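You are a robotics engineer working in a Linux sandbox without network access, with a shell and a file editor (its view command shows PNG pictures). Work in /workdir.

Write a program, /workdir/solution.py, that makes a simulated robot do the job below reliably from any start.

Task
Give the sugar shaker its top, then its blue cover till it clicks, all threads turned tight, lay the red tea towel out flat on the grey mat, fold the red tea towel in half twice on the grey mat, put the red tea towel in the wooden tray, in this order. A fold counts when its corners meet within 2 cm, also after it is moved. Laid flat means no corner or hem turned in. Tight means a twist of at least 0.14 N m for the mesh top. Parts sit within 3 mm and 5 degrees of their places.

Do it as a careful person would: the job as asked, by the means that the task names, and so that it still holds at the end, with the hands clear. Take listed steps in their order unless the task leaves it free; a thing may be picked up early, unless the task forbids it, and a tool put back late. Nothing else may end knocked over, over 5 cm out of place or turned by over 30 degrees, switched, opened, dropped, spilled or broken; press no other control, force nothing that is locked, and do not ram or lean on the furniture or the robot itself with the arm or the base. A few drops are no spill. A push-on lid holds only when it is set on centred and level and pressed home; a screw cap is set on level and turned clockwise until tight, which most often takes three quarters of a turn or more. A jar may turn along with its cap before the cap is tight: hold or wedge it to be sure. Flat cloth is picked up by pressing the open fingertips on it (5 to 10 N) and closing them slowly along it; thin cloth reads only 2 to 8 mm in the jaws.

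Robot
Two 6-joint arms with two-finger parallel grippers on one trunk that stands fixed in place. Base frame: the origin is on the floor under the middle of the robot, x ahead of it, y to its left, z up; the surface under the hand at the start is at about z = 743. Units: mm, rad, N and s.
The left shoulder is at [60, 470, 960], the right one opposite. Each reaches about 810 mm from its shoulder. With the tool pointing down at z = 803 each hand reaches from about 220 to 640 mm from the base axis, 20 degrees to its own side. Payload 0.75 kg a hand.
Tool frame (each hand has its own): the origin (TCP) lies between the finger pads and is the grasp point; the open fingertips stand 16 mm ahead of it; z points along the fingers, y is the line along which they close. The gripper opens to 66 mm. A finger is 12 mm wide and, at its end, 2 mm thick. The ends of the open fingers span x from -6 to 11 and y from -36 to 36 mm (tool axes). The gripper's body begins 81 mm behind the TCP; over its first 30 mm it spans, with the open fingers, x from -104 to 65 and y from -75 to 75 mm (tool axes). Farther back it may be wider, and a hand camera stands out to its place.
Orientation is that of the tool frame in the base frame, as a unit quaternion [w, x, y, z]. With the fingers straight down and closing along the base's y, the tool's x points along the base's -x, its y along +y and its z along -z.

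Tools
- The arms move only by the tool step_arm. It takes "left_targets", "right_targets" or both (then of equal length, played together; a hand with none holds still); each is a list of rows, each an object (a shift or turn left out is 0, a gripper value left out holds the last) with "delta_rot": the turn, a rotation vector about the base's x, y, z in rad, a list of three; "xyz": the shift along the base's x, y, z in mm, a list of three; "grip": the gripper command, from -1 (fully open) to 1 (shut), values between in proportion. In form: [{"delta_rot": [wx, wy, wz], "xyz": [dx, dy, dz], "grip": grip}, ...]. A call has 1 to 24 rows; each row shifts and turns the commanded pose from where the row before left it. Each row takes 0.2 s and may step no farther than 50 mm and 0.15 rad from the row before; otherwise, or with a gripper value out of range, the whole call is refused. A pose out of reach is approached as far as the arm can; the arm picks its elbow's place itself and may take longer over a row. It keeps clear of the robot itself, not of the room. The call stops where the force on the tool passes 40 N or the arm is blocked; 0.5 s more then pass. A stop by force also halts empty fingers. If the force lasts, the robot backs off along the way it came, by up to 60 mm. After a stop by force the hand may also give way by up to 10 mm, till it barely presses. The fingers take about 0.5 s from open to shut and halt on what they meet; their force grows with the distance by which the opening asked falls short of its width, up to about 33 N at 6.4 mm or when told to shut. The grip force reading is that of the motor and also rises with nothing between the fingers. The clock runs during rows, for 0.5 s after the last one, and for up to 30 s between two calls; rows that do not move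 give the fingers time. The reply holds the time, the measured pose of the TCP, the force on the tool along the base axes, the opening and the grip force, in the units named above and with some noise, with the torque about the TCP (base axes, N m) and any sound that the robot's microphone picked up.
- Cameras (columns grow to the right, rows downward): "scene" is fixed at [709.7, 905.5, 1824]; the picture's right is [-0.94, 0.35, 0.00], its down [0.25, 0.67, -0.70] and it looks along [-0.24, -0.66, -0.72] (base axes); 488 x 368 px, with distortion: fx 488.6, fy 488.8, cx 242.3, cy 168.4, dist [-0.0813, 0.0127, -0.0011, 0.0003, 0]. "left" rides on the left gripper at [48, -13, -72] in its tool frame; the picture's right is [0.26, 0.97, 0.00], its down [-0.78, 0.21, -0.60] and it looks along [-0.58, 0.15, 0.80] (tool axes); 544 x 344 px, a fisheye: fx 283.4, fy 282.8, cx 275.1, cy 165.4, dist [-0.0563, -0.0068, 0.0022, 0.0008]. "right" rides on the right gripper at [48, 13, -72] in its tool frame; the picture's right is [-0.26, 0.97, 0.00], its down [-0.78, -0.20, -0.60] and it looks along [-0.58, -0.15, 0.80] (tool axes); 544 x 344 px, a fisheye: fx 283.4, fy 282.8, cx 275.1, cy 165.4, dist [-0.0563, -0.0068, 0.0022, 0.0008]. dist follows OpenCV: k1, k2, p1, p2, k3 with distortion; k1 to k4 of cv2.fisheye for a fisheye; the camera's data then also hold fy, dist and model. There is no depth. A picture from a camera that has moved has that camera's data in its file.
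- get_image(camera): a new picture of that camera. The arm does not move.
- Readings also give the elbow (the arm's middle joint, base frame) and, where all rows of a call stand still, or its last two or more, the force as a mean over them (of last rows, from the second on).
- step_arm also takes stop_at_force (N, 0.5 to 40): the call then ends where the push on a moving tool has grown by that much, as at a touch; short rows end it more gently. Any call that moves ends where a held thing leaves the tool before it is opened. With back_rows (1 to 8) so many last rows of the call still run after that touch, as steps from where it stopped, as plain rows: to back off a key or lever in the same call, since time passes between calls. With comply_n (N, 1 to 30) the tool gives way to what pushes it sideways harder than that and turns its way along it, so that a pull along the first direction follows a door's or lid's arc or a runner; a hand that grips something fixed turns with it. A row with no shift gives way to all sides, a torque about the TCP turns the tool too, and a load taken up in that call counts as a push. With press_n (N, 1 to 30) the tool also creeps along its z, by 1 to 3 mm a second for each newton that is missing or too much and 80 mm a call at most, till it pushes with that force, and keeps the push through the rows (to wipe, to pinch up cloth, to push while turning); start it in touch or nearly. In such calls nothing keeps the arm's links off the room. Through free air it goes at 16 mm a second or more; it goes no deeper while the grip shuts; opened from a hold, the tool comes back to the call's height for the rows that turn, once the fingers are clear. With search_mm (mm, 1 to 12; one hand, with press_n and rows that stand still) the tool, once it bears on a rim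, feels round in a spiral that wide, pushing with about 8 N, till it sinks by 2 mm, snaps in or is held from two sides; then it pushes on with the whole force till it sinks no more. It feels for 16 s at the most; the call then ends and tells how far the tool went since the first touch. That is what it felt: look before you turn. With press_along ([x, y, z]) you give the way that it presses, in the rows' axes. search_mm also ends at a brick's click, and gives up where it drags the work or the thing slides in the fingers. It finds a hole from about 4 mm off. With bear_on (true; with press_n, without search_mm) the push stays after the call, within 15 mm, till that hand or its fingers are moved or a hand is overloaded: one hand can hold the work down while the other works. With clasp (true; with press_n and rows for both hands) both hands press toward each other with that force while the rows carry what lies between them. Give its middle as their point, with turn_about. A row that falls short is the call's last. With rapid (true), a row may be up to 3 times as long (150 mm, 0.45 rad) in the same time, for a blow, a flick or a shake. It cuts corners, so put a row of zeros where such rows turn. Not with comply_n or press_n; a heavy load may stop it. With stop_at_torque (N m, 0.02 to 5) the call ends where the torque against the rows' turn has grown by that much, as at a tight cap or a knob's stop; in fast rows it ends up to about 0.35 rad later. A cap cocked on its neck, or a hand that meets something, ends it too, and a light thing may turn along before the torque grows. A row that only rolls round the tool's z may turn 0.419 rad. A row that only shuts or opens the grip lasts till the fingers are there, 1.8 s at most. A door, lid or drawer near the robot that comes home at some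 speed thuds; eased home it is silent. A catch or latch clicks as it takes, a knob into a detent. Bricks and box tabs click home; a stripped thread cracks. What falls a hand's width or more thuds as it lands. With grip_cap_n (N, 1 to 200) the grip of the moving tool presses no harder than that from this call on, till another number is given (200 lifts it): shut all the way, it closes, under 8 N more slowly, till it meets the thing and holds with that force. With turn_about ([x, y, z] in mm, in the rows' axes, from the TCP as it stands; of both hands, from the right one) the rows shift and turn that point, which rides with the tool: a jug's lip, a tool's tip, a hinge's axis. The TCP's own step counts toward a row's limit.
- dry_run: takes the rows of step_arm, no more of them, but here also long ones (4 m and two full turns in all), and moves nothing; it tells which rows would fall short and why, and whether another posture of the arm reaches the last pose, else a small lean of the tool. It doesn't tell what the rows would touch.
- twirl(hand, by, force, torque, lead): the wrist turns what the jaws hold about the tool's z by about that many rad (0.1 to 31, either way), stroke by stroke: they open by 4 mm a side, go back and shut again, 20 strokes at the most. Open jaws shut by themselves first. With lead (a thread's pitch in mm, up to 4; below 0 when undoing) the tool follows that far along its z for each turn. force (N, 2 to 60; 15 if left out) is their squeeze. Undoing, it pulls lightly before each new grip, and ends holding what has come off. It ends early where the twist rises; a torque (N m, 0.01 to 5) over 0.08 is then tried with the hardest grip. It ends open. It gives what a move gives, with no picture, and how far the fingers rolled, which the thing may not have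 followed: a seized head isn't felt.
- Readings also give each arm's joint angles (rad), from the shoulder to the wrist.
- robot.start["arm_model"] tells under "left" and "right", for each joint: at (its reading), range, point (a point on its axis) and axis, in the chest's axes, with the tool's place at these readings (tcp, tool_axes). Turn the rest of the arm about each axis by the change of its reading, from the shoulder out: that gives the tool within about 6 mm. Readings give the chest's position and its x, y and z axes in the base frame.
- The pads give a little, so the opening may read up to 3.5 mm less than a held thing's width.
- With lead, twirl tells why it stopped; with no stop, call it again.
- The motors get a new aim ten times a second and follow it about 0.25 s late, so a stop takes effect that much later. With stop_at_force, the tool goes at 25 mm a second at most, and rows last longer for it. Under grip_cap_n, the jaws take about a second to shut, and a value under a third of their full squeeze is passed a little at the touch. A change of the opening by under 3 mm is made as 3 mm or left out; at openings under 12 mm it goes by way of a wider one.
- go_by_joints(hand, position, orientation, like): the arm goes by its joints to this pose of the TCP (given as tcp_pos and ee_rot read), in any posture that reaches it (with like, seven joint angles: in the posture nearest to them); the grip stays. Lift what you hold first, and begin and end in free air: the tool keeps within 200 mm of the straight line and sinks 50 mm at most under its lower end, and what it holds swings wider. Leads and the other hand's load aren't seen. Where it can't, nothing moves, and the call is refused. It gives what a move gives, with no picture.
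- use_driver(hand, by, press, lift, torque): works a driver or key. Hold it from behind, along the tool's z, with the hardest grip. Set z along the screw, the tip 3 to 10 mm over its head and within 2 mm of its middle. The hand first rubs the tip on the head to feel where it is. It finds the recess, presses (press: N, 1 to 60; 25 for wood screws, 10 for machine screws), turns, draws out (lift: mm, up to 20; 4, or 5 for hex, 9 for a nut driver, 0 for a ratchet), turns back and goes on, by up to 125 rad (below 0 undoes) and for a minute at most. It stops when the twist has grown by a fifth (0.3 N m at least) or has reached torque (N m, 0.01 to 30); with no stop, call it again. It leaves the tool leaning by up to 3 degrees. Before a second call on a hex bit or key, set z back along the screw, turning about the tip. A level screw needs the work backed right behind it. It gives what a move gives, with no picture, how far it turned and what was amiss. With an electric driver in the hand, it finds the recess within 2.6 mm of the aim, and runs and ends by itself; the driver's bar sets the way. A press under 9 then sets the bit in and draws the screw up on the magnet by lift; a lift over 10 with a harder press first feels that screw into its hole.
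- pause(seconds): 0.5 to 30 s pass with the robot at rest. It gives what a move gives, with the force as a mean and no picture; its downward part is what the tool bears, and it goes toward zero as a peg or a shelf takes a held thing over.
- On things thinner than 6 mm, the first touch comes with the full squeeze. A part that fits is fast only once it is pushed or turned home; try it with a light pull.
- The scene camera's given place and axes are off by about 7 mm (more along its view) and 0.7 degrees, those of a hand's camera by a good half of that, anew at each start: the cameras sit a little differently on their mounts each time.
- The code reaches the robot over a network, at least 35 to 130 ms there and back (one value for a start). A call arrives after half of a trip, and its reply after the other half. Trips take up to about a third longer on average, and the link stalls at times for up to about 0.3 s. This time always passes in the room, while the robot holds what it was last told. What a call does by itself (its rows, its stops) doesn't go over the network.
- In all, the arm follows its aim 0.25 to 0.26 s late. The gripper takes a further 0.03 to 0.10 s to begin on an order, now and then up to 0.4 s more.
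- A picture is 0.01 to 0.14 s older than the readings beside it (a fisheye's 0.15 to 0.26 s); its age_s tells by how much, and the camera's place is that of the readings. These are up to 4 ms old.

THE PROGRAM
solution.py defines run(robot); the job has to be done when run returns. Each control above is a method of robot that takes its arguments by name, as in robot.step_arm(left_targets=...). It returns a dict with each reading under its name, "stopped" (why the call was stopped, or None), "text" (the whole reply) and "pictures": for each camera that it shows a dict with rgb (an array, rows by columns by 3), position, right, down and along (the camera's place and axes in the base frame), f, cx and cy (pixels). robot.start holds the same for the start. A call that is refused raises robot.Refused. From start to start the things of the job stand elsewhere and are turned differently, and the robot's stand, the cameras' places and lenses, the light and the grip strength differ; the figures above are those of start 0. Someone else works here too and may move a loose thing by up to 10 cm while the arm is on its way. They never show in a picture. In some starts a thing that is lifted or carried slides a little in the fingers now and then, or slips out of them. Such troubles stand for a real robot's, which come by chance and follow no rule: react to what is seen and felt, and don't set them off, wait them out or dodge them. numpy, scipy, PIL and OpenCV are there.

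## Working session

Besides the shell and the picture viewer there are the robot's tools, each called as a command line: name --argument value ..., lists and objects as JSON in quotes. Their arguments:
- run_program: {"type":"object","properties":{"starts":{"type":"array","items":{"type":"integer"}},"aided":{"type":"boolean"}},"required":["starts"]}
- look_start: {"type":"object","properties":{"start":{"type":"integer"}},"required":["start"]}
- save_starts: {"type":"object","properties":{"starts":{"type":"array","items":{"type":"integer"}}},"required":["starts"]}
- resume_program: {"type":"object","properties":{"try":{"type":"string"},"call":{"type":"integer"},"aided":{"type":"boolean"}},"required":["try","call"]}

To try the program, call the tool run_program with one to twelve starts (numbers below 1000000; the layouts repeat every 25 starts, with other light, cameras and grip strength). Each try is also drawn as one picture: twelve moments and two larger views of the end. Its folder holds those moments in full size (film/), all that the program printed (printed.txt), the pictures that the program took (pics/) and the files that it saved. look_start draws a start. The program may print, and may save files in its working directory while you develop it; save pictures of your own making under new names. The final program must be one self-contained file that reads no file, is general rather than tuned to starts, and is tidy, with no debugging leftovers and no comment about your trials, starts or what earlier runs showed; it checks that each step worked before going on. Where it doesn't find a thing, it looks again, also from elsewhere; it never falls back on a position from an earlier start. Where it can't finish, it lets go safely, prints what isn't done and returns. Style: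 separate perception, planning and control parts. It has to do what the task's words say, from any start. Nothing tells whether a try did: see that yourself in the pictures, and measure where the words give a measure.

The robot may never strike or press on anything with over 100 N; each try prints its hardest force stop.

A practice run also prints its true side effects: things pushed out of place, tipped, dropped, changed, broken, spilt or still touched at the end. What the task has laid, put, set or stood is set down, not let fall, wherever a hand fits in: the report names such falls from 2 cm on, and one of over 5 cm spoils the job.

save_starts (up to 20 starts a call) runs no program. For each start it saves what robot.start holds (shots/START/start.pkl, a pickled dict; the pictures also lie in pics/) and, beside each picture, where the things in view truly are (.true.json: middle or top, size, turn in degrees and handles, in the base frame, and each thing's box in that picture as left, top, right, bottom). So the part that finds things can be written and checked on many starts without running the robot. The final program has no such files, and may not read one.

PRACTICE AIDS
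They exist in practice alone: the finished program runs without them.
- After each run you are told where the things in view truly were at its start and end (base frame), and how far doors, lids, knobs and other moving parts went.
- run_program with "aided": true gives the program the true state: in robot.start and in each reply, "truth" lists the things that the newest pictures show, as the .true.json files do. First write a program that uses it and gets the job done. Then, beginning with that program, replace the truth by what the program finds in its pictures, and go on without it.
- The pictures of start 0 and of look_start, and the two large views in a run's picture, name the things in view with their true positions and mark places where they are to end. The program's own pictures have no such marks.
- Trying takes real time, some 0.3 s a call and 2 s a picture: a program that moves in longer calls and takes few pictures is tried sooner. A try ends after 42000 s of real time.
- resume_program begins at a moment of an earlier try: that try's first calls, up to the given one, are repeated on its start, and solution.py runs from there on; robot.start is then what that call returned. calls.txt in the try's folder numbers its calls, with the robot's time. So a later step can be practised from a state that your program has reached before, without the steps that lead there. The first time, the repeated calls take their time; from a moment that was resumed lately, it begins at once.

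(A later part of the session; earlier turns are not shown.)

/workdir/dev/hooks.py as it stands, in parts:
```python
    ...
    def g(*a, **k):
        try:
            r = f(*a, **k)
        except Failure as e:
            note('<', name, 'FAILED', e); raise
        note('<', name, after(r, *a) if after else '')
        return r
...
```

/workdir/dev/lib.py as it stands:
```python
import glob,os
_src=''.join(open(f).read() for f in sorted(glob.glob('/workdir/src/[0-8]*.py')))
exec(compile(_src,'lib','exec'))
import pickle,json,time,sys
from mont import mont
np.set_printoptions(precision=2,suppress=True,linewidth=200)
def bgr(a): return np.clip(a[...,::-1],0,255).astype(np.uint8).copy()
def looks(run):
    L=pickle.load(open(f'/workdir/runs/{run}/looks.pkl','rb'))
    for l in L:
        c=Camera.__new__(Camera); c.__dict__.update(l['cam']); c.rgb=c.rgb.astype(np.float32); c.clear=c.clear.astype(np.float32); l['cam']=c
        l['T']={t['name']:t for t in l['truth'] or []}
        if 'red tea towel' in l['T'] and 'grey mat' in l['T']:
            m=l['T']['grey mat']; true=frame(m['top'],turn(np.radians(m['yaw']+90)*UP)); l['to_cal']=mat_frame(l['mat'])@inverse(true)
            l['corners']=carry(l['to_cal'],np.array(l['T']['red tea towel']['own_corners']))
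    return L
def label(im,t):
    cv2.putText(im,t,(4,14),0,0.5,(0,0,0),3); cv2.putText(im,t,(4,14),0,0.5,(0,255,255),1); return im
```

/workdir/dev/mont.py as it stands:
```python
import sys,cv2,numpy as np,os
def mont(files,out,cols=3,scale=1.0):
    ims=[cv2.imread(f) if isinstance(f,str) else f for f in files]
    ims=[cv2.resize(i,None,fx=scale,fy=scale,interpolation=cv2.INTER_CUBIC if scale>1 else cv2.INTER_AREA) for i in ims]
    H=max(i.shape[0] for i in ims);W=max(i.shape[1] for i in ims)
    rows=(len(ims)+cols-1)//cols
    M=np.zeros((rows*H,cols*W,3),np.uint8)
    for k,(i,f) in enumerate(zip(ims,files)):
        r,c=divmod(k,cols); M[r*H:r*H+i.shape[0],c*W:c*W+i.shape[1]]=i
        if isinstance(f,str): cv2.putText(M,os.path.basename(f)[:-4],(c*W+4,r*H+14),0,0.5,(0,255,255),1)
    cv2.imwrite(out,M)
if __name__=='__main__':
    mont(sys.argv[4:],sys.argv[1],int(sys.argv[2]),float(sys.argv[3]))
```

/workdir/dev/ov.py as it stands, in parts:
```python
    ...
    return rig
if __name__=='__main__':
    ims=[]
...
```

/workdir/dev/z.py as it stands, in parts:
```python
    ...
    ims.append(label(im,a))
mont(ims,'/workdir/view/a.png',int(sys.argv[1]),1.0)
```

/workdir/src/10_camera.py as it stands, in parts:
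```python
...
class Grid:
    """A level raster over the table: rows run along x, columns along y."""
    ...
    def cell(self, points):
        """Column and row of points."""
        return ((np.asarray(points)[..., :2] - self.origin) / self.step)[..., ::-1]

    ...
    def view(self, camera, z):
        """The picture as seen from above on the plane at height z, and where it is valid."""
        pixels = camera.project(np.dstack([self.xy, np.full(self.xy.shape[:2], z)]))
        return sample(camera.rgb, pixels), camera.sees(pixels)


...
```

```bash
cd /workdir/dev; cat > tops.py <<'E'
from lib import *
# tops.py cols mm_per_px run:k,k  (k-th survey)
def top(L,i,step):
    m=L[i]['mat']; g=Grid((m[0]-210,m[0]+190,m[1]-270,m[1]+270),step)
    a,va=g.view(L[i]['cam'],746); b,vb=g.view(L[i+1]['cam'],746)
    w=((g.xy[...,1]>m[1])&va)|~vb; im=bgr(np.where(w[...,None],a,b)*1.15)
    if 'corners' in L[i]:
        for k,u in enumerate(g.cell(L[i]['corners'])): cv2.circle(im,tuple(u.round().astype(int)),2,(0,255,0),-1); cv2.putText(im,str(k),tuple(u.round().astype(int)+3),0,0.45,(0,255,0),1)
    return im
if __name__=='__main__':
  ims=[]
  for a in sys.argv[3:]:
    pat,_,sel=a.partition(':')
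    for p in sorted(glob.glob('/workdir/runs/'+pat+'*'),key=lambda p:int(p.split('start')[-1])):
        run=p.split('/')[-1]; L=looks(run); idx=[i for i,l in enumerate(L) if l['tag']=='survey' and l['name']=='left']
        for k in (map(int,sel.split(',')) if sel else range(len(idx))):
            if -len(idx)<=k<len(idx): ims.append(label(top(L,idx[k],float(sys.argv[2])),f'{run} s{k}'))
  mont(ims,'/workdir/view/a.png',int(sys.argv[1]),1.0)
E
python3 tops.py 4 1.35 009:0
```

```text
(no output)
```

View /workdir/view/a.png

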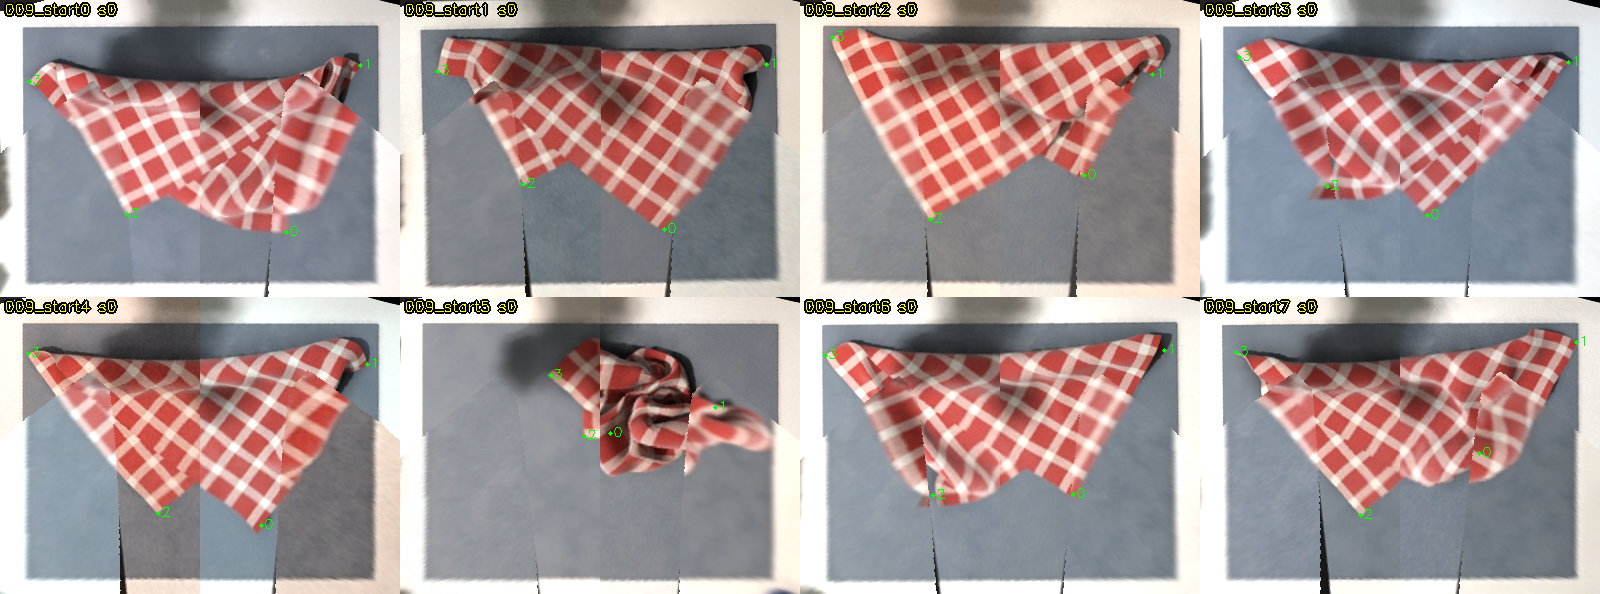

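```bash
cd /workdir && wc -l src/*.py dev/*.py && cat src/00_head.py src/50_control.py src/60_setup.py
```

```text
   153 src/00_head.py
   298 src/10_camera.py
   119 src/20_cloth_vision.py
   216 src/50_control.py
    56 src/60_setup.py
   248 src/70_spread.py
    15 dev/a1.py
    24 dev/a2.py
    35 dev/a3.py
    20 dev/a4.py
    20 dev/a5.py
    23 dev/a6.py
    17 dev/a7.py
    18 dev/a8.py
    73 dev/base.py
    22 dev/c1.py
    18 dev/c2.py
    71 dev/cam.py
    99 dev/clothx.py
    27 dev/e1.py
    42 dev/e2.py
    46 dev/f1.py
    25 dev/f2.py
    19 dev/f3.py
    28 dev/f4.py
    21 dev/f5.py
    11 dev/fm.py
    25 dev/g1.py
    33 dev/g2.py
    18 dev/g3.py
    20 dev/g4.py
    35 dev/g5.py
    18 dev/g6.py
    78 dev/harness.py
    78 dev/hooks.py
    17 dev/k1.py
    12 dev/k2.py
    14 dev/layouts.py
    18 dev/lib.py
    25 dev/m1.py
    17 dev/m2.py
    13 dev/mont.py
    38 dev/ov.py
    16 dev/sh2.py
    11 dev/show.py
    34 dev/t1.py
    18 dev/t2.py
    20 dev/t3.py
    14 dev/t4.py
    18 dev/tops.py
    34 dev/x1.py
    53 dev/x2.py
    48 dev/x3.py
     4 dev/x4.py
    12 dev/z.py
  2505 total
"""Assemble the sugar shaker, then spread, fold and put away the red tea towel."""
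import copy
import itertools

import cv2
import numpy as np
from scipy.optimize import least_squares
from scipy.spatial.transform import Rotation

HANDS = ("left", "right")
SIDE = {"left": 1.0, "right": -1.0}
UP = np.array([0.0, 0.0, 1.0])

# Sizes of the things and heights of the surfaces, in mm.
TABLE_Z = 740.0
MAT_Z = 743.0
MAT_SIZE = np.array([350.0, 480.0])
TABLE_AREA = (240.0, 860.0, -720.0, 700.0)
TOWEL_SIZE = np.array([280.0, 410.0])

# The hand, in the tool's frame: the point between the fingertips, one finger from its inner face outward,
# and balls (centre and radius) that enclose the whole.
TIP = np.array([3.0, 0.0, 15.0])
FINGER_HULL = np.array([[-3, -1, 15], [10, -1, 15], [10, 3, 15], [-3, 3, 15], [-10, -1, -60], [22, -1, -55],
                        [24, 14, -25], [28, 26, -45], [30, 29, -70], [-10, -1, -80]], float)
HAND_BALLS = np.array([[0, 25, -5, 28], [0, -25, -5, 28], [0, 35, -45, 38], [0, -35, -45, 38], [0, 45, -95, 48],
                       [0, -45, -95, 48], [-75, 0, -105, 52], [50, 0, -85, 42], [0, 0, -150, 60]], float)


class Failure(Exception):
    """A step could not be finished."""


# ======================================================================================
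# Geometry
# ======================================================================================

def turn(vector):
    return cv2.Rodrigues(np.asarray(vector, float))[0]


def turn_vector(matrix):
    return Rotation.from_matrix(matrix).as_rotvec()


def unit(vector):
    vector = np.asarray(vector, float)
    return vector / np.maximum(np.linalg.norm(vector, axis=-1, keepdims=True), 1e-9)


def length(vector):
    return np.linalg.norm(vector, axis=-1)


def heading(vector):
    return float(np.arctan2(vector[1], vector[0]))


def level_direction(angle):
    return np.array([np.cos(angle), np.sin(angle), 0.0])


def wrap(angle):
    return (angle + np.pi) % (2 * np.pi) - np.pi


def at_height(point, z):
    return np.array([point[0], point[1], z], float)


def frame(position, axes=np.eye(3)):
    pose = np.eye(4)
    pose[:3, :3] = axes
    pose[:3, 3] = position
    return pose


def inverse(pose):
    return frame(-pose[:3, :3].T @ pose[:3, 3], pose[:3, :3].T)


def carry(pose, points):
    return np.asarray(points, float) @ pose[:3, :3].T + pose[:3, 3]


def shifted(pose, shift):
    return frame(pose[:3, 3] + shift, pose[:3, :3])


def blend(start, end, share):
    axes = turn(share * turn_vector(end[:3, :3] @ start[:3, :3].T)) @ start[:3, :3]
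    return frame(start[:3, 3] + share * (end[:3, 3] - start[:3, 3]), axes)


def pose_gap(start, end):
    """Distance and angle between two poses."""
    return length(end[:3, 3] - start[:3, 3]), length(turn_vector(end[:3, :3] @ start[:3, :3].T))


def tool_pose(position, azimuth, lean=0.0, roll=0.0):
    """The fingers point down, lean toward the azimuth and close across it."""
    axes = turn(azimuth * UP) @ turn([0, -lean, 0]) @ np.diag([-1.0, 1.0, -1.0]) @ turn(roll * UP)
    return frame(position, axes)


def tip_pose(tip, axes):
    """The pose with these axes that puts the fingertips at a point."""
    return frame(np.asarray(tip, float) - axes[:3, :3] @ TIP, axes[:3, :3])


def other(hand):
    return HANDS[1 - HANDS.index(hand)]


class Chain:
    """Kinematics of one arm."""

    JOINTS = [0, 1, 3, 4, 5, 6]

    def __init__(self, model, chest):
        self.home = np.array(model["at"])[self.JOINTS]
        self.points = np.array(model["point"])[self.JOINTS] + chest
        self.axes = unit(np.array(model["axis"])[self.JOINTS])
        self.limits = np.array(model["range"])[self.JOINTS].T
        tool_axes = Rotation.from_matrix(np.array(model["tool_axes"]).T).as_matrix()
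        self.tool = frame(np.array(model["tcp"]) + chest, tool_axes)
        self.shoulder = self.points[1]

    def links(self, joints):
        """The tool's pose and, for each joint, its axis and a point on it."""
        pose, axes, points = np.eye(4), [], []
        for axis, point, angle in zip(self.axes, self.points, joints - self.home):
            axes.append(pose[:3, :3] @ axis)
            points.append(carry(pose, point))
            rotation = turn(axis * angle)
            pose = pose @ frame(point - rotation @ point, rotation)
        return pose @ self.tool, np.array(axes), np.array(points)

    def pose(self, joints):
        return self.links(joints)[0]

    def solve(self, goal, joints):
        """Joint angles near the given ones that reach the goal, and the miss in mm."""
        for _ in range(40):
            pose, axes, points = self.links(joints)
            error = np.r_[goal[:3, 3] - pose[:3, 3], 200 * turn_vector(goal[:3, :3] @ pose[:3, :3].T)]
            if length(error) < 0.05:
                break
            jacobian = np.hstack([np.cross(axes, pose[:3, 3] - points), 200 * axes])
            step = np.linalg.solve(jacobian @ jacobian.T + 25 * np.eye(6), jacobian @ error)
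            joints = np.clip(joints + step * min(1.0, 0.4 / np.abs(step).max()), *self.limits)
        return joints, length(error)


# ======================================================================================
# Control
# ======================================================================================

OPEN, SHUT = -1.0, 1.0
FULL_OPENING = 66.0
ROW_TIME = 0.2
PRESS_LEAD = 10.0


def grip_for(opening):
    return float(np.clip(1 - 2 * opening / FULL_OPENING, OPEN, SHUT))


def read_pose(reply, hand):
    w, x, y, z = reply[hand + "_ee_rot"]
    return frame(reply[hand + "_tcp_pos"], Rotation.from_quat([x, y, z, w]).as_matrix())


class Arm:
    """One arm: its true pose, and commands that make up for its joints' friction and sag."""

    def __init__(self, hand, calibration):
        self.hand, self.calibration, self.chain = hand, calibration, calibration.chains[hand]
        self.lead = np.zeros(6)
        self.joints = None

    def read(self, reply):
        self.joints = np.array(reply[self.hand + "_joint angles"])[Chain.JOINTS]
        self.reading = read_pose(reply, self.hand)
        self.opening = reply[self.hand + "_grip_width"]
        self.force = np.array(reply[self.hand + "_wrist_force"])
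        self.moment = np.array(reply[self.hand + "_moment"])

    @property
    def pose(self):
        return self.calibration.correction(self.hand, self.joints) @ self.reading

    @property
    def position(self):
        return self.pose[:3, 3]

    @property
    def tip(self):
        return carry(self.pose, TIP)

    def balls(self):
        """Centres and radii of balls that together enclose the arm."""
        joints = self.chain.links(self.joints + self.calibration.offsets[self.hand])[2]
        links = np.vstack([np.linspace(joints[1], joints[2], 7), np.linspace(joints[2], joints[4], 7)])
        return (np.vstack([links, carry(self.pose, HAND_BALLS[:, :3])]),
                np.r_[np.full(7, 65.0), np.full(7, 50.0), HAND_BALLS[:, 3]])

    def bearing(self, point):
        """The direction from this arm's shoulder to a point."""
        return heading(np.asarray(point)[:2] - self.chain.shoulder[:2])

    def distance(self, point):
        return length(np.asarray(point)[:2] - self.chain.shoulder[:2])

    def joints_for(self, goal):
        """Joint angles for a pose in the usual posture, and the miss in mm."""
        waist = self.chain.home[0] + self.chain.axes[0, 2] * wrap(self.bearing(goal[:3, 3])
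                                                                  - self.bearing(self.chain.points[4]))
        return self.chain.solve(goal, np.array([waist, 0.4, 1.5, 0.0, 1.1, 0.0]))

    def reaches(self, goal):
        joints, miss = self.joints_for(goal)
        return miss < 0.5 and joints[1] < 1.14 and joints[2] > 0.6 and abs(joints[5]) < 2.9

    def leaned(self, tip, axes):
        """The pose with the fingertips at a point, leaned outward from these axes as far as the reach asks."""
        hinge = np.cross(level_direction(self.bearing(tip)), UP)
        for lean in np.arange(0.0, 1.7, 0.05):
            pose = tip_pose(tip, turn(hinge * lean) @ axes[:3, :3])
            if self.reaches(pose):
                return pose
        raise Failure(f"a place is out of the {self.hand} arm's reach")

    def friction_and_sag(self, joints):
        radius = self.distance(self.chain.links(joints)[2][4])
        return (np.array([0.0025, 0.008 + 2.3e-5 * radius, 0.007, 0.0015, 0.003, 0.002]),
                np.array([0.0, 0.004 - 3.7e-5 * radius, -0.005, 0.0, 0.0, 0.0]))

    def rebase(self, push):
        """Notes that the robot has set its commanded pose this far beyond the measured one."""
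        command = self.chain.solve(shifted(self.chain.pose(self.joints), push), self.joints)[0]
        self.lead = command - self.joints - self.friction_and_sag(self.joints)[1]

    def rows(self, poses):
        """The shifts and turns, one for each pose, that take the tool through these true poses."""
        offsets = self.calibration.offsets[self.hand]
        joints, lead = self.joints, self.lead
        aim = self.chain.pose(joints + lead + self.friction_and_sag(joints)[1])
        steps = []
        for pose in poses:
            wanted = self.chain.solve(pose, joints + offsets)[0] - offsets
            friction, sag = self.friction_and_sag(wanted)
            lead = np.clip(lead + (wanted - joints) * np.maximum(friction / 0.002, 1.0), -friction, friction)
            command = self.chain.pose(wanted + lead + sag)
            steps.append(np.r_[command[:3, 3] - aim[:3, 3], turn_vector(command[:3, :3] @ aim[:3, :3].T)])
            joints, aim = wanted, command
        self.plan = (self.joints, joints, lead)
        return np.array(steps)

    def review(self):
        """Updates the joints' lead after the planned rows have run."""
        before, wanted, lead = self.plan
        friction = self.friction_and_sag(wanted)[0]
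        moved = self.joints - before
        sliding = (np.abs(moved) > 0.004) & (moved * lead > 0)
        self.lead = np.where(sliding, np.sign(lead) * friction,
                             np.clip(lead + wanted - self.joints, -friction, friction))


class Rig:
    """Both arms and the cameras, in true base coordinates."""

    def __init__(self, robot):
        self.robot, start = robot, robot.start
        chest = np.array(start["chest position"])
        chains = {hand: Chain(start["arm_model"][hand], chest) for hand in HANDS}
        seats = {hand: inverse(read_pose(start, hand)) @ Camera(start["pictures"][hand]).pose for hand in HANDS}
        self.calibration = Calibration(chains, seats)
        self.arms = {hand: Arm(hand, self.calibration) for hand in HANDS}
        self.steady = True
        self.note(start)

    def note(self, reply):
        self.reply = reply
        for arm in self.arms.values():
            arm.read(reply)
        return reply

    def pause(self, seconds=0.5):
        self.steady = True
        return self.note(self.robot.pause(seconds=seconds))

    def shot(self, name):
        """An uncorrected picture with the joint angles that go with it."""
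        if not self.steady:
            self.pause()
        camera = Camera(self.robot.get_image(camera=name)["pictures"][name])
        if name == "scene":
            return name, camera, None
        camera.mask_fingers(camera.pose @ inverse(self.calibration.seat(name)), self.arms[name].opening)
        return name, camera, self.arms[name].joints

    def look(self, name, hide_arms=True):
        camera = self.calibration.corrected(*self.shot(name))
        for hand in HANDS:
            if hide_arms and hand != name:
                camera.mask_balls(*self.arms[hand].balls())
        return camera

    def send(self, rows, **options):
        """Plays rows (lists of dicts by hand) in as many calls as needed; ends at a stop."""
        count = len(next(iter(rows.values())))
        self.steady = False
        for first in range(0, count, 24):
            targets = {hand + "_targets": part[first:first + 24] for hand, part in rows.items()}
            reply = self.note(self.robot.step_arm(**targets, **options))
            if reply["stopped"]:
                break
        for arm in (self.arms[hand] for hand in rows):
            if reply["stopped"]:
                arm.rebase(np.zeros(3))
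            elif "press_n" in options:
                arm.rebase(PRESS_LEAD * unit(options.get("press_along", arm.reading[:3, 2])))
        return reply

    def move(self, goals, speed=200.0, grip=None, rest=0, **options):
        """Moves hands in straight lines to a pose each, or through equally long lists of poses."""
        routes = {hand: [self.arms[hand].pose] + (goal if isinstance(goal, list) else [goal])
                  for hand, goal in goals.items()}
        poses = {hand: [] for hand in routes}
        for leg in range(1, len(next(iter(routes.values())))):
            gaps = np.array([pose_gap(route[leg - 1], route[leg]) for route in routes.values()]).max(0)
            count = max(1, int(np.ceil(max(gaps[0] / (speed * ROW_TIME), gaps[1] / min(0.13, speed / 600)) - 0.1)))
            for hand, route in routes.items():
                poses[hand] += [blend(route[leg - 1], route[leg], (k + 1) / count) for k in range(count)]
        steps = {hand: self.arms[hand].rows(part) for hand, part in poses.items()}
        sizes = np.max([np.maximum(length(part[:, :3]) / 49.0, length(part[:, 3:]) / 0.147)
                        for part in steps.values()], axis=0)
        rows = {hand: [] for hand in steps}
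        for hand, part in steps.items():
            for step, pieces in zip(part, np.maximum(np.ceil(sizes), 1).astype(int)):
                rows[hand] += [{"xyz": (step[:3] / pieces).tolist(), "delta_rot": (step[3:] / pieces).tolist()}] * pieces
            rows[hand] += [{"xyz": [0.0, 0.0, 0.0]}] * rest
            if grip is not None:
                rows[hand] = [dict(row, grip=grip) for row in rows[hand]]
        reply = self.send(rows, **options)
        for hand in routes:
            if not reply["stopped"] and "press_n" not in options:
                self.arms[hand].review()
        self.steady = rest >= 2 and not reply["stopped"]
        return reply

    def settle(self, goals, tolerance=1.5, speed=200.0, grip=None):
        """Moves hands to poses and corrects what is left of the way; gives the largest miss in mm."""
        for attempt in range(4):
            self.move(goals, speed=speed if attempt == 0 else 50.0, grip=grip, rest=2)
            gaps = {hand: pose_gap(self.arms[hand].pose, goal[-1] if isinstance(goal, list) else goal)
                    for hand, goal in goals.items()}
            misses = {hand: max(gap[0], 100 * gap[1]) for hand, gap in gaps.items()}
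            goals = {hand: goal[-1] if isinstance(goal, list) else goal
                     for hand, goal in goals.items() if misses[hand] > tolerance}
            if not goals:
                break
        return max(misses.values())

    def hold_still(self, hands, grips, **options):
        """Rows without a shift, one for each grip value (None keeps the grip)."""
        rows = [{"xyz": [0.0, 0.0, 0.0]} if grip is None else {"grip": grip} for grip in grips]
        return self.send({hand: rows for hand in hands}, **options)

# ======================================================================================
# Planning: getting ready
# ======================================================================================

TRAVEL_Z = 960.0
CAMERA_LEAN = 0.64


def rest_pose(hand):
    return tool_pose([340.0, SIDE[hand] * 600.0, 1020.0], SIDE[hand] * 0.3)


def viewing_pose(rig, hand, eye, target, azimuth):
    """The tool pose that puts its camera at the eye, aimed at the target, with the fingers toward the azimuth."""
    along = unit(np.asarray(target, float) - eye)
    right = unit(np.cross(level_direction(azimuth), along))
    camera = frame(eye, np.array([right, np.cross(along, right), along]).T)
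    return camera @ inverse(rig.calibration.seats[hand])


def retire(rig, hands):
    """Lifts hands and takes them out to their sides."""
    lifts = {}
    for hand in hands:
        pose = rig.arms[hand].pose
        lifts[hand] = [shifted(pose, UP * np.clip(TRAVEL_Z - 40 - pose[2, 3], 0, None)), rest_pose(hand)]
    rig.move(lifts, speed=240.0)


def calibrate(rig):
    """Finds the mat and calibrates the arms and cameras on it."""
    calibration = rig.calibration
    retire(rig, HANDS)
    shots = [rig.shot("scene")]
    calibration.mat = find_mat([shots[0][1]])
    if calibration.mat is None:
        rig.move({hand: tool_pose([330.0, SIDE[hand] * 260.0, 1080.0], -SIDE[hand] * 1.1) for hand in HANDS}, rest=2)
        calibration.mat = find_mat([rig.shot(hand)[1] for hand in HANDS])
    if calibration.mat is None:
        raise Failure("the grey mat was not found")
    centre = at_height(calibration.mat, MAT_Z)
    stations = [(0, 330, 330, 0.0), (-170, 290, 250, 0.5), (-220, 170, 330, 0.0), (-150, 170, 210, -0.5),
                (-70, 210, 320, -0.6), (-40, 240, 200, 0.0), (20, 300, 250, 0.4)]
    for x, y, z, twist in stations:
        goals = {}
        for hand in HANDS:
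            eye = centre + [x, SIDE[hand] * (y + 20), z]
            target = centre + [0.2 * x, 0.2 * SIDE[hand] * y, 0]
            goals[hand] = viewing_pose(rig, hand, eye, target, heading(target - eye) + SIDE[hand] * twist)
        rig.move(goals, speed=240.0, rest=3)
        shots += [rig.shot(hand) for hand in HANDS]
    agreeing = np.array(calibration.fit(shots))
    if min(np.median(agreeing[1::2]), np.median(agreeing[2::2])) < 20:
        raise Failure("the hand cameras could not be calibrated on the mat")
```

```bash
cd /workdir && cat src/10_camera.py
```

```text
# ======================================================================================
# Perception: cameras and pictures
# ======================================================================================

class Camera:
    """One picture together with the lens and the place it was taken from."""

    def __init__(self, picture):
        self.rgb = np.asarray(picture["rgb"], np.float32)
        axes = np.array([picture["right"], picture["down"], picture["along"]]).T
        self.pose = frame(picture["position"], Rotation.from_matrix(axes).as_matrix())
        self.focal = np.array([picture["f"], picture.get("fy", picture["f"])])
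        self.centre = np.array([picture["cx"], picture["cy"]])
        self.dist = np.array(picture.get("dist", np.zeros(5)), float)
        self.fisheye = picture.get("model") == "fisheye"
        self.clear = np.ones(self.rgb.shape[:2], np.float32)

    @property
    def position(self):
        return self.pose[:3, 3]

    def placed(self, pose):
        camera = copy.copy(self)
        camera.pose = pose
        return camera

    def _fisheye_gain(self, angle):
        square, k = np.minimum(angle * angle, 2.6), self.dist
        return 1 + square * (k[0] + square * (k[1] + square * (k[2] + square * k[3])))

    def _radial_terms(self, xy):
        x, y, k = xy[..., 0], xy[..., 1], self.dist
        square = np.minimum(x * x + y * y, 2.0)
        gain = 1 + square * (k[0] + square * (k[1] + square * k[4]))
        skew = np.stack([2 * k[2] * x * y + k[3] * (square + 2 * x * x),
                         k[2] * (square + 2 * y * y) + 2 * k[3] * x * y], -1)
        return gain[..., None], skew

    def project(self, points):
        local = (np.asarray(points, float) - self.position) @ self.pose[:3, :3]
        if self.fisheye:
            radius = np.hypot(local[..., 0], local[..., 1]) + 1e-9
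            angle = np.arctan2(radius, local[..., 2])
            xy = local[..., :2] * (angle * self._fisheye_gain(angle) / radius)[..., None]
        else:
            xy = local[..., :2] / np.maximum(local[..., 2:], 1.0)
            gain, skew = self._radial_terms(xy)
            xy = xy * gain + skew
        return xy * self.focal + self.centre

    def rays(self, pixels):
        bent = (np.asarray(pixels, float) - self.centre) / self.focal
        if self.fisheye:
            radius = angle = length(bent) + 1e-9
            for _ in range(6):
                angle = radius / self._fisheye_gain(angle)
            local = np.concatenate([bent * (np.sin(angle) / radius)[..., None], np.cos(angle)[..., None]], -1)
        else:
            xy = bent
            for _ in range(6):
                gain, skew = self._radial_terms(xy)
                xy = (bent - skew) / gain
            local = unit(np.concatenate([xy, np.ones_like(xy[..., :1])], -1))
        return local @ self.pose[:3, :3].T

    def on_plane(self, pixels, z):
        rays = self.rays(pixels)
        return self.position + rays * ((z - self.position[2]) / np.minimum(rays[..., 2], -1e-3))[..., None]

    def sees(self, pixels):
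        """Whether these pixels lie in the picture and are not hidden by the robot."""
        return sample(self.clear, pixels) > 0.99

    def mask(self, points):
        """Marks what the hull of these points hides."""
        pixels = np.clip(self.project(points), -3000, 3000).astype(np.int32)
        self.clear = cv2.fillPoly(self.clear.copy(), [cv2.convexHull(pixels)], 0.0)

    def mask_fingers(self, tool, opening):
        """Marks the lens's dark rim and the fingers of the tool that carries this camera."""
        self.clear = cv2.circle(np.zeros_like(self.clear), tuple(self.centre.astype(int).tolist()),
                                int(0.95 * self.focal[0]), 1.0, -1)
        edges = np.vstack([np.linspace(a, b, 5) for a, b in itertools.combinations(FINGER_HULL, 2)])
        for side in (1, -1):
            self.mask(carry(tool, (edges + [0, opening / 2, 0]) * [1, side, 1]))

    def mask_balls(self, centres, radii):
        for centre, radius in zip(centres, radii):
            sight = unit(centre - self.position)
            if sight @ self.pose[:3, 2] > 0.2:
                across = radius * unit(np.cross(sight, [0.01, 0.02, 1.0]))
                self.mask([centre + turn(sight * angle) @ across for angle in np.arange(0, 6.2, 0.52)])


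def disc(radius):
    return cv2.getStructuringElement(cv2.MORPH_ELLIPSE, (2 * int(radius) + 1,) * 2)


def sample(image, pixels):
    """Interpolated values of an image at pixels of any array shape; 0 outside of it."""
    pixels = np.asarray(pixels, np.float32)
    flat = np.clip(pixels.reshape(-1, 2), -9, 9999)
    padded = np.vstack([flat, np.zeros((-len(flat) % 512 or (0 if len(flat) else 512), 2), np.float32)])
    values = cv2.remap(image, padded.reshape(-1, 512, 2), None, cv2.INTER_LINEAR)
    return values.reshape(len(padded), -1)[:len(flat)].reshape(pixels.shape[:-1] + image.shape[2:])


class Grid:
    """A level raster over the table: rows run along x, columns along y."""

    def __init__(self, area, step):
        self.origin, self.step = np.array([area[0], area[2]]), step
        self.xy = np.stack(np.meshgrid(np.arange(area[0], area[1], step), np.arange(area[2], area[3], step),
                                       indexing="ij"), -1)

    def cell(self, points):
        """Column and row of points."""
        return ((np.asarray(points)[..., :2] - self.origin) / self.step)[..., ::-1]

    def place(self, cells):
        return np.asarray(cells, float)[..., ::-1] * self.step + self.origin

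    def view(self, camera, z):
        """The picture as seen from above on the plane at height z, and where it is valid."""
        pixels = camera.project(np.dstack([self.xy, np.full(self.xy.shape[:2], z)]))
        return sample(camera.rgb, pixels), camera.sees(pixels)


def table_white(camera):
    """The colour in which this picture shows the bare table."""
    colours, valid = Grid(TABLE_AREA, 8.0).view(camera, TABLE_Z)
    colours = colours[valid]
    if len(colours) < 20:
        return np.full(3, 200.0)
    level = colours.min(1)
    return np.maximum(np.median(colours[level >= np.percentile(level, 80)], axis=0), 30.0)


def peak_offsets(scores):
    """For each row, the interpolated index of its highest score, and that score."""
    rows = np.arange(len(scores))
    best = np.clip(scores.argmax(1), 1, scores.shape[1] - 2)
    before, peak, after = scores[rows, best - 1], scores[rows, best], scores[rows, best + 1]
    return best + np.clip(0.5 * (before - after) / np.minimum(before - 2 * peak + after, -1e-6), -0.5, 0.5), peak


def picture_normals(camera, points, tangents, outward):
    """Pixels of outline points and the outline's outward normals in the picture."""
    pixels = camera.project(points)
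    along = camera.project(points + tangents) - pixels
    normals = unit(np.stack([-along[:, 1], along[:, 0]], 1))
    return pixels, normals * np.sign(np.sum((camera.project(points + outward) - pixels) * normals, 1))[:, None]


# ======================================================================================
# Perception: the mat, and calibration on its edges
# ======================================================================================

def best_rectangle(grid, inside, outside, size, rim, angles):
    """The rectangle that best covers one score map and is rimmed by another: x, y, angle, score."""
    reach = int((np.hypot(*size) / 2 + rim) / grid.step) + 1
    local = np.mgrid[-reach:reach + 1, -reach:reach + 1].transpose(1, 2, 0) * grid.step
    best = (0.0, 0.0, 0.0, -np.inf)
    for angle in angles:
        beyond = (np.abs(local @ turn(angle * UP)[:2, :2]) - size / 2).max(2)
        score = 0.0
        for values, kernel in ((inside, beyond < 0), (outside, (beyond > 0) & (beyond < rim))):
            score = score + cv2.filter2D(values.astype(np.float32), -1, (kernel / kernel.sum()).astype(np.float32),
                                         borderType=cv2.BORDER_CONSTANT) / 2
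        cell = np.unravel_index(score.argmax(), score.shape)
        if score[cell] > best[3]:
            best = (*grid.xy[cell], angle, score[cell])
    return best


def find_mat(cameras):
    """Rough x, y and angle of the mat, or None."""
    grid = Grid(TABLE_AREA, 5.0)
    grey_blue, bright = np.zeros((2,) + grid.xy.shape[:2])
    for camera in cameras:
        colours, valid = grid.view(camera, MAT_Z)
        colours = colours / table_white(camera)
        level = colours.mean(2)
        grey_blue += valid & (level > 0.22) & (level < 0.72) & (colours[..., 2] > 1.04 * colours[..., 0])
        bright += valid & (level > 0.72) & (colours[..., 2] > 0.85 * colours[..., 0])
    contrast = np.clip(grey_blue - bright, -1, 1)
    *mat, score = best_rectangle(grid, contrast, -contrast, MAT_SIZE, 20.0, np.radians(np.arange(-30, 31, 3)))
    return np.array(mat) if score > 0.4 else None


def mat_frame(mat):
    return frame(at_height(mat, MAT_Z), turn(mat[2] * UP))


def mat_edges(camera, mat, reach):
    """Points on the mat's edge in its own frame, where the picture shows them, and the normals there."""
    points, outward = [], []
    for axis, sign in itertools.product((0, 1), (-1, 1)):
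        for place in np.arange(8 - MAT_SIZE[1 - axis] / 2, MAT_SIZE[1 - axis] / 2 - 7, 12.0):
            outward.append(sign * np.eye(3)[axis])
            points.append(outward[-1] * MAT_SIZE[axis] / 2 + place * np.eye(3)[1 - axis])
    points, outward, pose = np.array(points), np.array(outward), mat_frame(mat)
    side_shows = np.sum((carry(inverse(pose), camera.position) - points) * outward, 1) > 0
    points[side_shows, 2] = TABLE_Z - MAT_Z
    outward = outward @ pose[:3, :3].T
    pixels, normals = picture_normals(camera, carry(pose, points), np.cross(outward, UP), outward)
    steps = np.arange(-reach - 4, reach + 4.1, 0.5)
    probes = pixels[:, None] + normals[:, None] * steps[:, None]
    colours = sample(cv2.GaussianBlur(camera.rgb, (0, 0), 0.7), probes) + 1.0
    grey, blueness, seen = colours.mean(2), colours[..., 2] / colours[..., 0], camera.sees(probes)
    inner, outer = np.s_[:, :-16], np.s_[:, 16:]
    likely = (seen[inner] & seen[outer] & (grey[inner] > 0.25 * grey[outer]) & (grey[outer] > 1.25 * grey[inner])
              & (blueness[inner] > 1.04 * blueness[outer]) & (blueness[outer] > 0.7 * blueness[inner]))
    index, rise = peak_offsets(np.where(likely, grey[:, 9:-7] - grey[:, 7:-9], 0.0))
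    found = rise > 6
    pixels = pixels + normals * (0.5 * index - reach)[:, None]
    return points[found], pixels[found], normals[found]


def finger_edges(camera, hand, reach):
    """The same for the outline of the open fingertips; the camera is placed in the tool's frame."""
    points, tangents, outward = [], [], []
    for side, near in ((SIDE[hand], 0.0), (-SIDE[hand], 0.8)):
        for end, along, out in (([-0.5, 32.5, 14], [3, 0, 0], [0, -1, 0]),
                                ([-2.4, 33 + near, 12], [-0.8, 0, -4], [0, -1, 0]),
                                ([9.5 + near, 33.5, 13], [0.65, 1.35, -3], [1, 0, 0])):
            for count in (0.7, 1.7, 2.7):
                points.append((np.array(end) + count * np.array(along)) * [1, side, 1])
                tangents.append(unit(along) * [1, side, 1])
                outward.append(np.array(out) * [1, side, 1])
    points = np.array(points)
    pixels, normals = picture_normals(camera, points, np.array(tangents), np.array(outward))
    steps = np.arange(-reach - 1, reach + 1.1, 0.5)
    grey = sample(cv2.GaussianBlur(camera.rgb.mean(2), (0, 0), 0.7), pixels[:, None] + normals[:, None] * steps[:, None])
    index, rise = peak_offsets((grey[:, 4:] - grey[:, :-4]) * (grey[:, :-4] < 1.2 * grey.min() + 40))
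    found = rise > 10
    return points[found], (pixels + normals * (0.5 * index - reach)[:, None])[found], normals[found]


class Calibration:
    """Offsets of the joint readings, errors of the camera mounts, and the place of the mat."""

    JOINT_SPREAD = np.array([0.02, 0.02, 0.02, 0.04, 0.03, 0.06])
    HAND_SPREAD = np.array([4.0, 4.0, 4.0, 0.006, 0.006, 0.006])
    SCENE_SPREAD = np.array([8.0, 8.0, 12.0, 0.012, 0.012, 0.012])
    MAT_SPREAD = np.array([30.0, 30.0, 0.1])

    def __init__(self, chains, seats):
        self.chains, self.seats = chains, seats
        self.offsets = {hand: np.zeros(6) for hand in HANDS}
        self.mounts = {name: np.zeros(6) for name in HANDS + ("scene",)}
        self.mat = None

    def correction(self, hand, joints):
        """Takes poses that the readings give at these joint angles to the true ones."""
        chain = self.chains[hand]
        return chain.pose(joints + self.offsets[hand]) @ inverse(chain.pose(joints))

    def mount(self, name):
        return frame(self.mounts[name][:3], turn(self.mounts[name][3:]))

    def seat(self, hand):
        """The true pose of a hand's camera in its tool frame."""
        return self.seats[hand] @ self.mount(hand)

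    def corrected(self, name, camera, joints):
        pose = camera.pose @ self.mount(name)
        return camera.placed(pose if name == "scene" else self.correction(name, joints) @ pose)

    def fit(self, shots):
        """Adjusts everything to (name, camera, joints) shots; gives each one's count of agreeing mat points."""
        blocks = [self.offsets[hand] for hand in HANDS] + list(self.mounts.values()) + [self.mat]
        spread = np.concatenate([self.JOINT_SPREAD] * 2 + [self.HAND_SPREAD] * 2 + [self.SCENE_SPREAD, self.MAT_SPREAD])
        expected = np.r_[np.zeros(30), self.mat]
        scaled = (np.concatenate(blocks) - expected) / spread
        by_hand = [(name, camera) for name, camera, _ in shots if name in HANDS]

        def misses(values):
            for block, part in zip(blocks, np.split(expected + values * spread, np.arange(6, 31, 6))):
                block[:] = part
            to_mat = inverse(mat_frame(self.mat))
            cameras = [self.corrected(*shot) for shot in shots]
            cameras = [camera.placed(to_mat @ camera.pose) for camera in cameras]
            cameras += [camera.placed(self.seat(hand)) for hand, camera in by_hand]
            return [np.sum((camera.project(points) - pixels) * normals, 1)
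                    for camera, (points, pixels, normals) in zip(cameras, edges)]

        for reach in (30, 14, 8, 4, 3):
            edges = [mat_edges(self.corrected(*shot), self.mat, reach) for shot in shots]
            if reach < 30:
                edges += [finger_edges(camera.placed(self.seat(hand)), hand, reach) for hand, camera in by_hand]
            scale = max(reach / 8, 0.4)
            scaled = least_squares(lambda values: np.r_[np.concatenate(misses(values)) / scale, values], scaled,
                                   loss="soft_l1" if reach > 5 else "cauchy", max_nfev=6).x
            agreeing = [int(np.sum(np.abs(miss) < 1.0)) for miss in misses(scaled)]
        return agreeing[:len(shots)]
```

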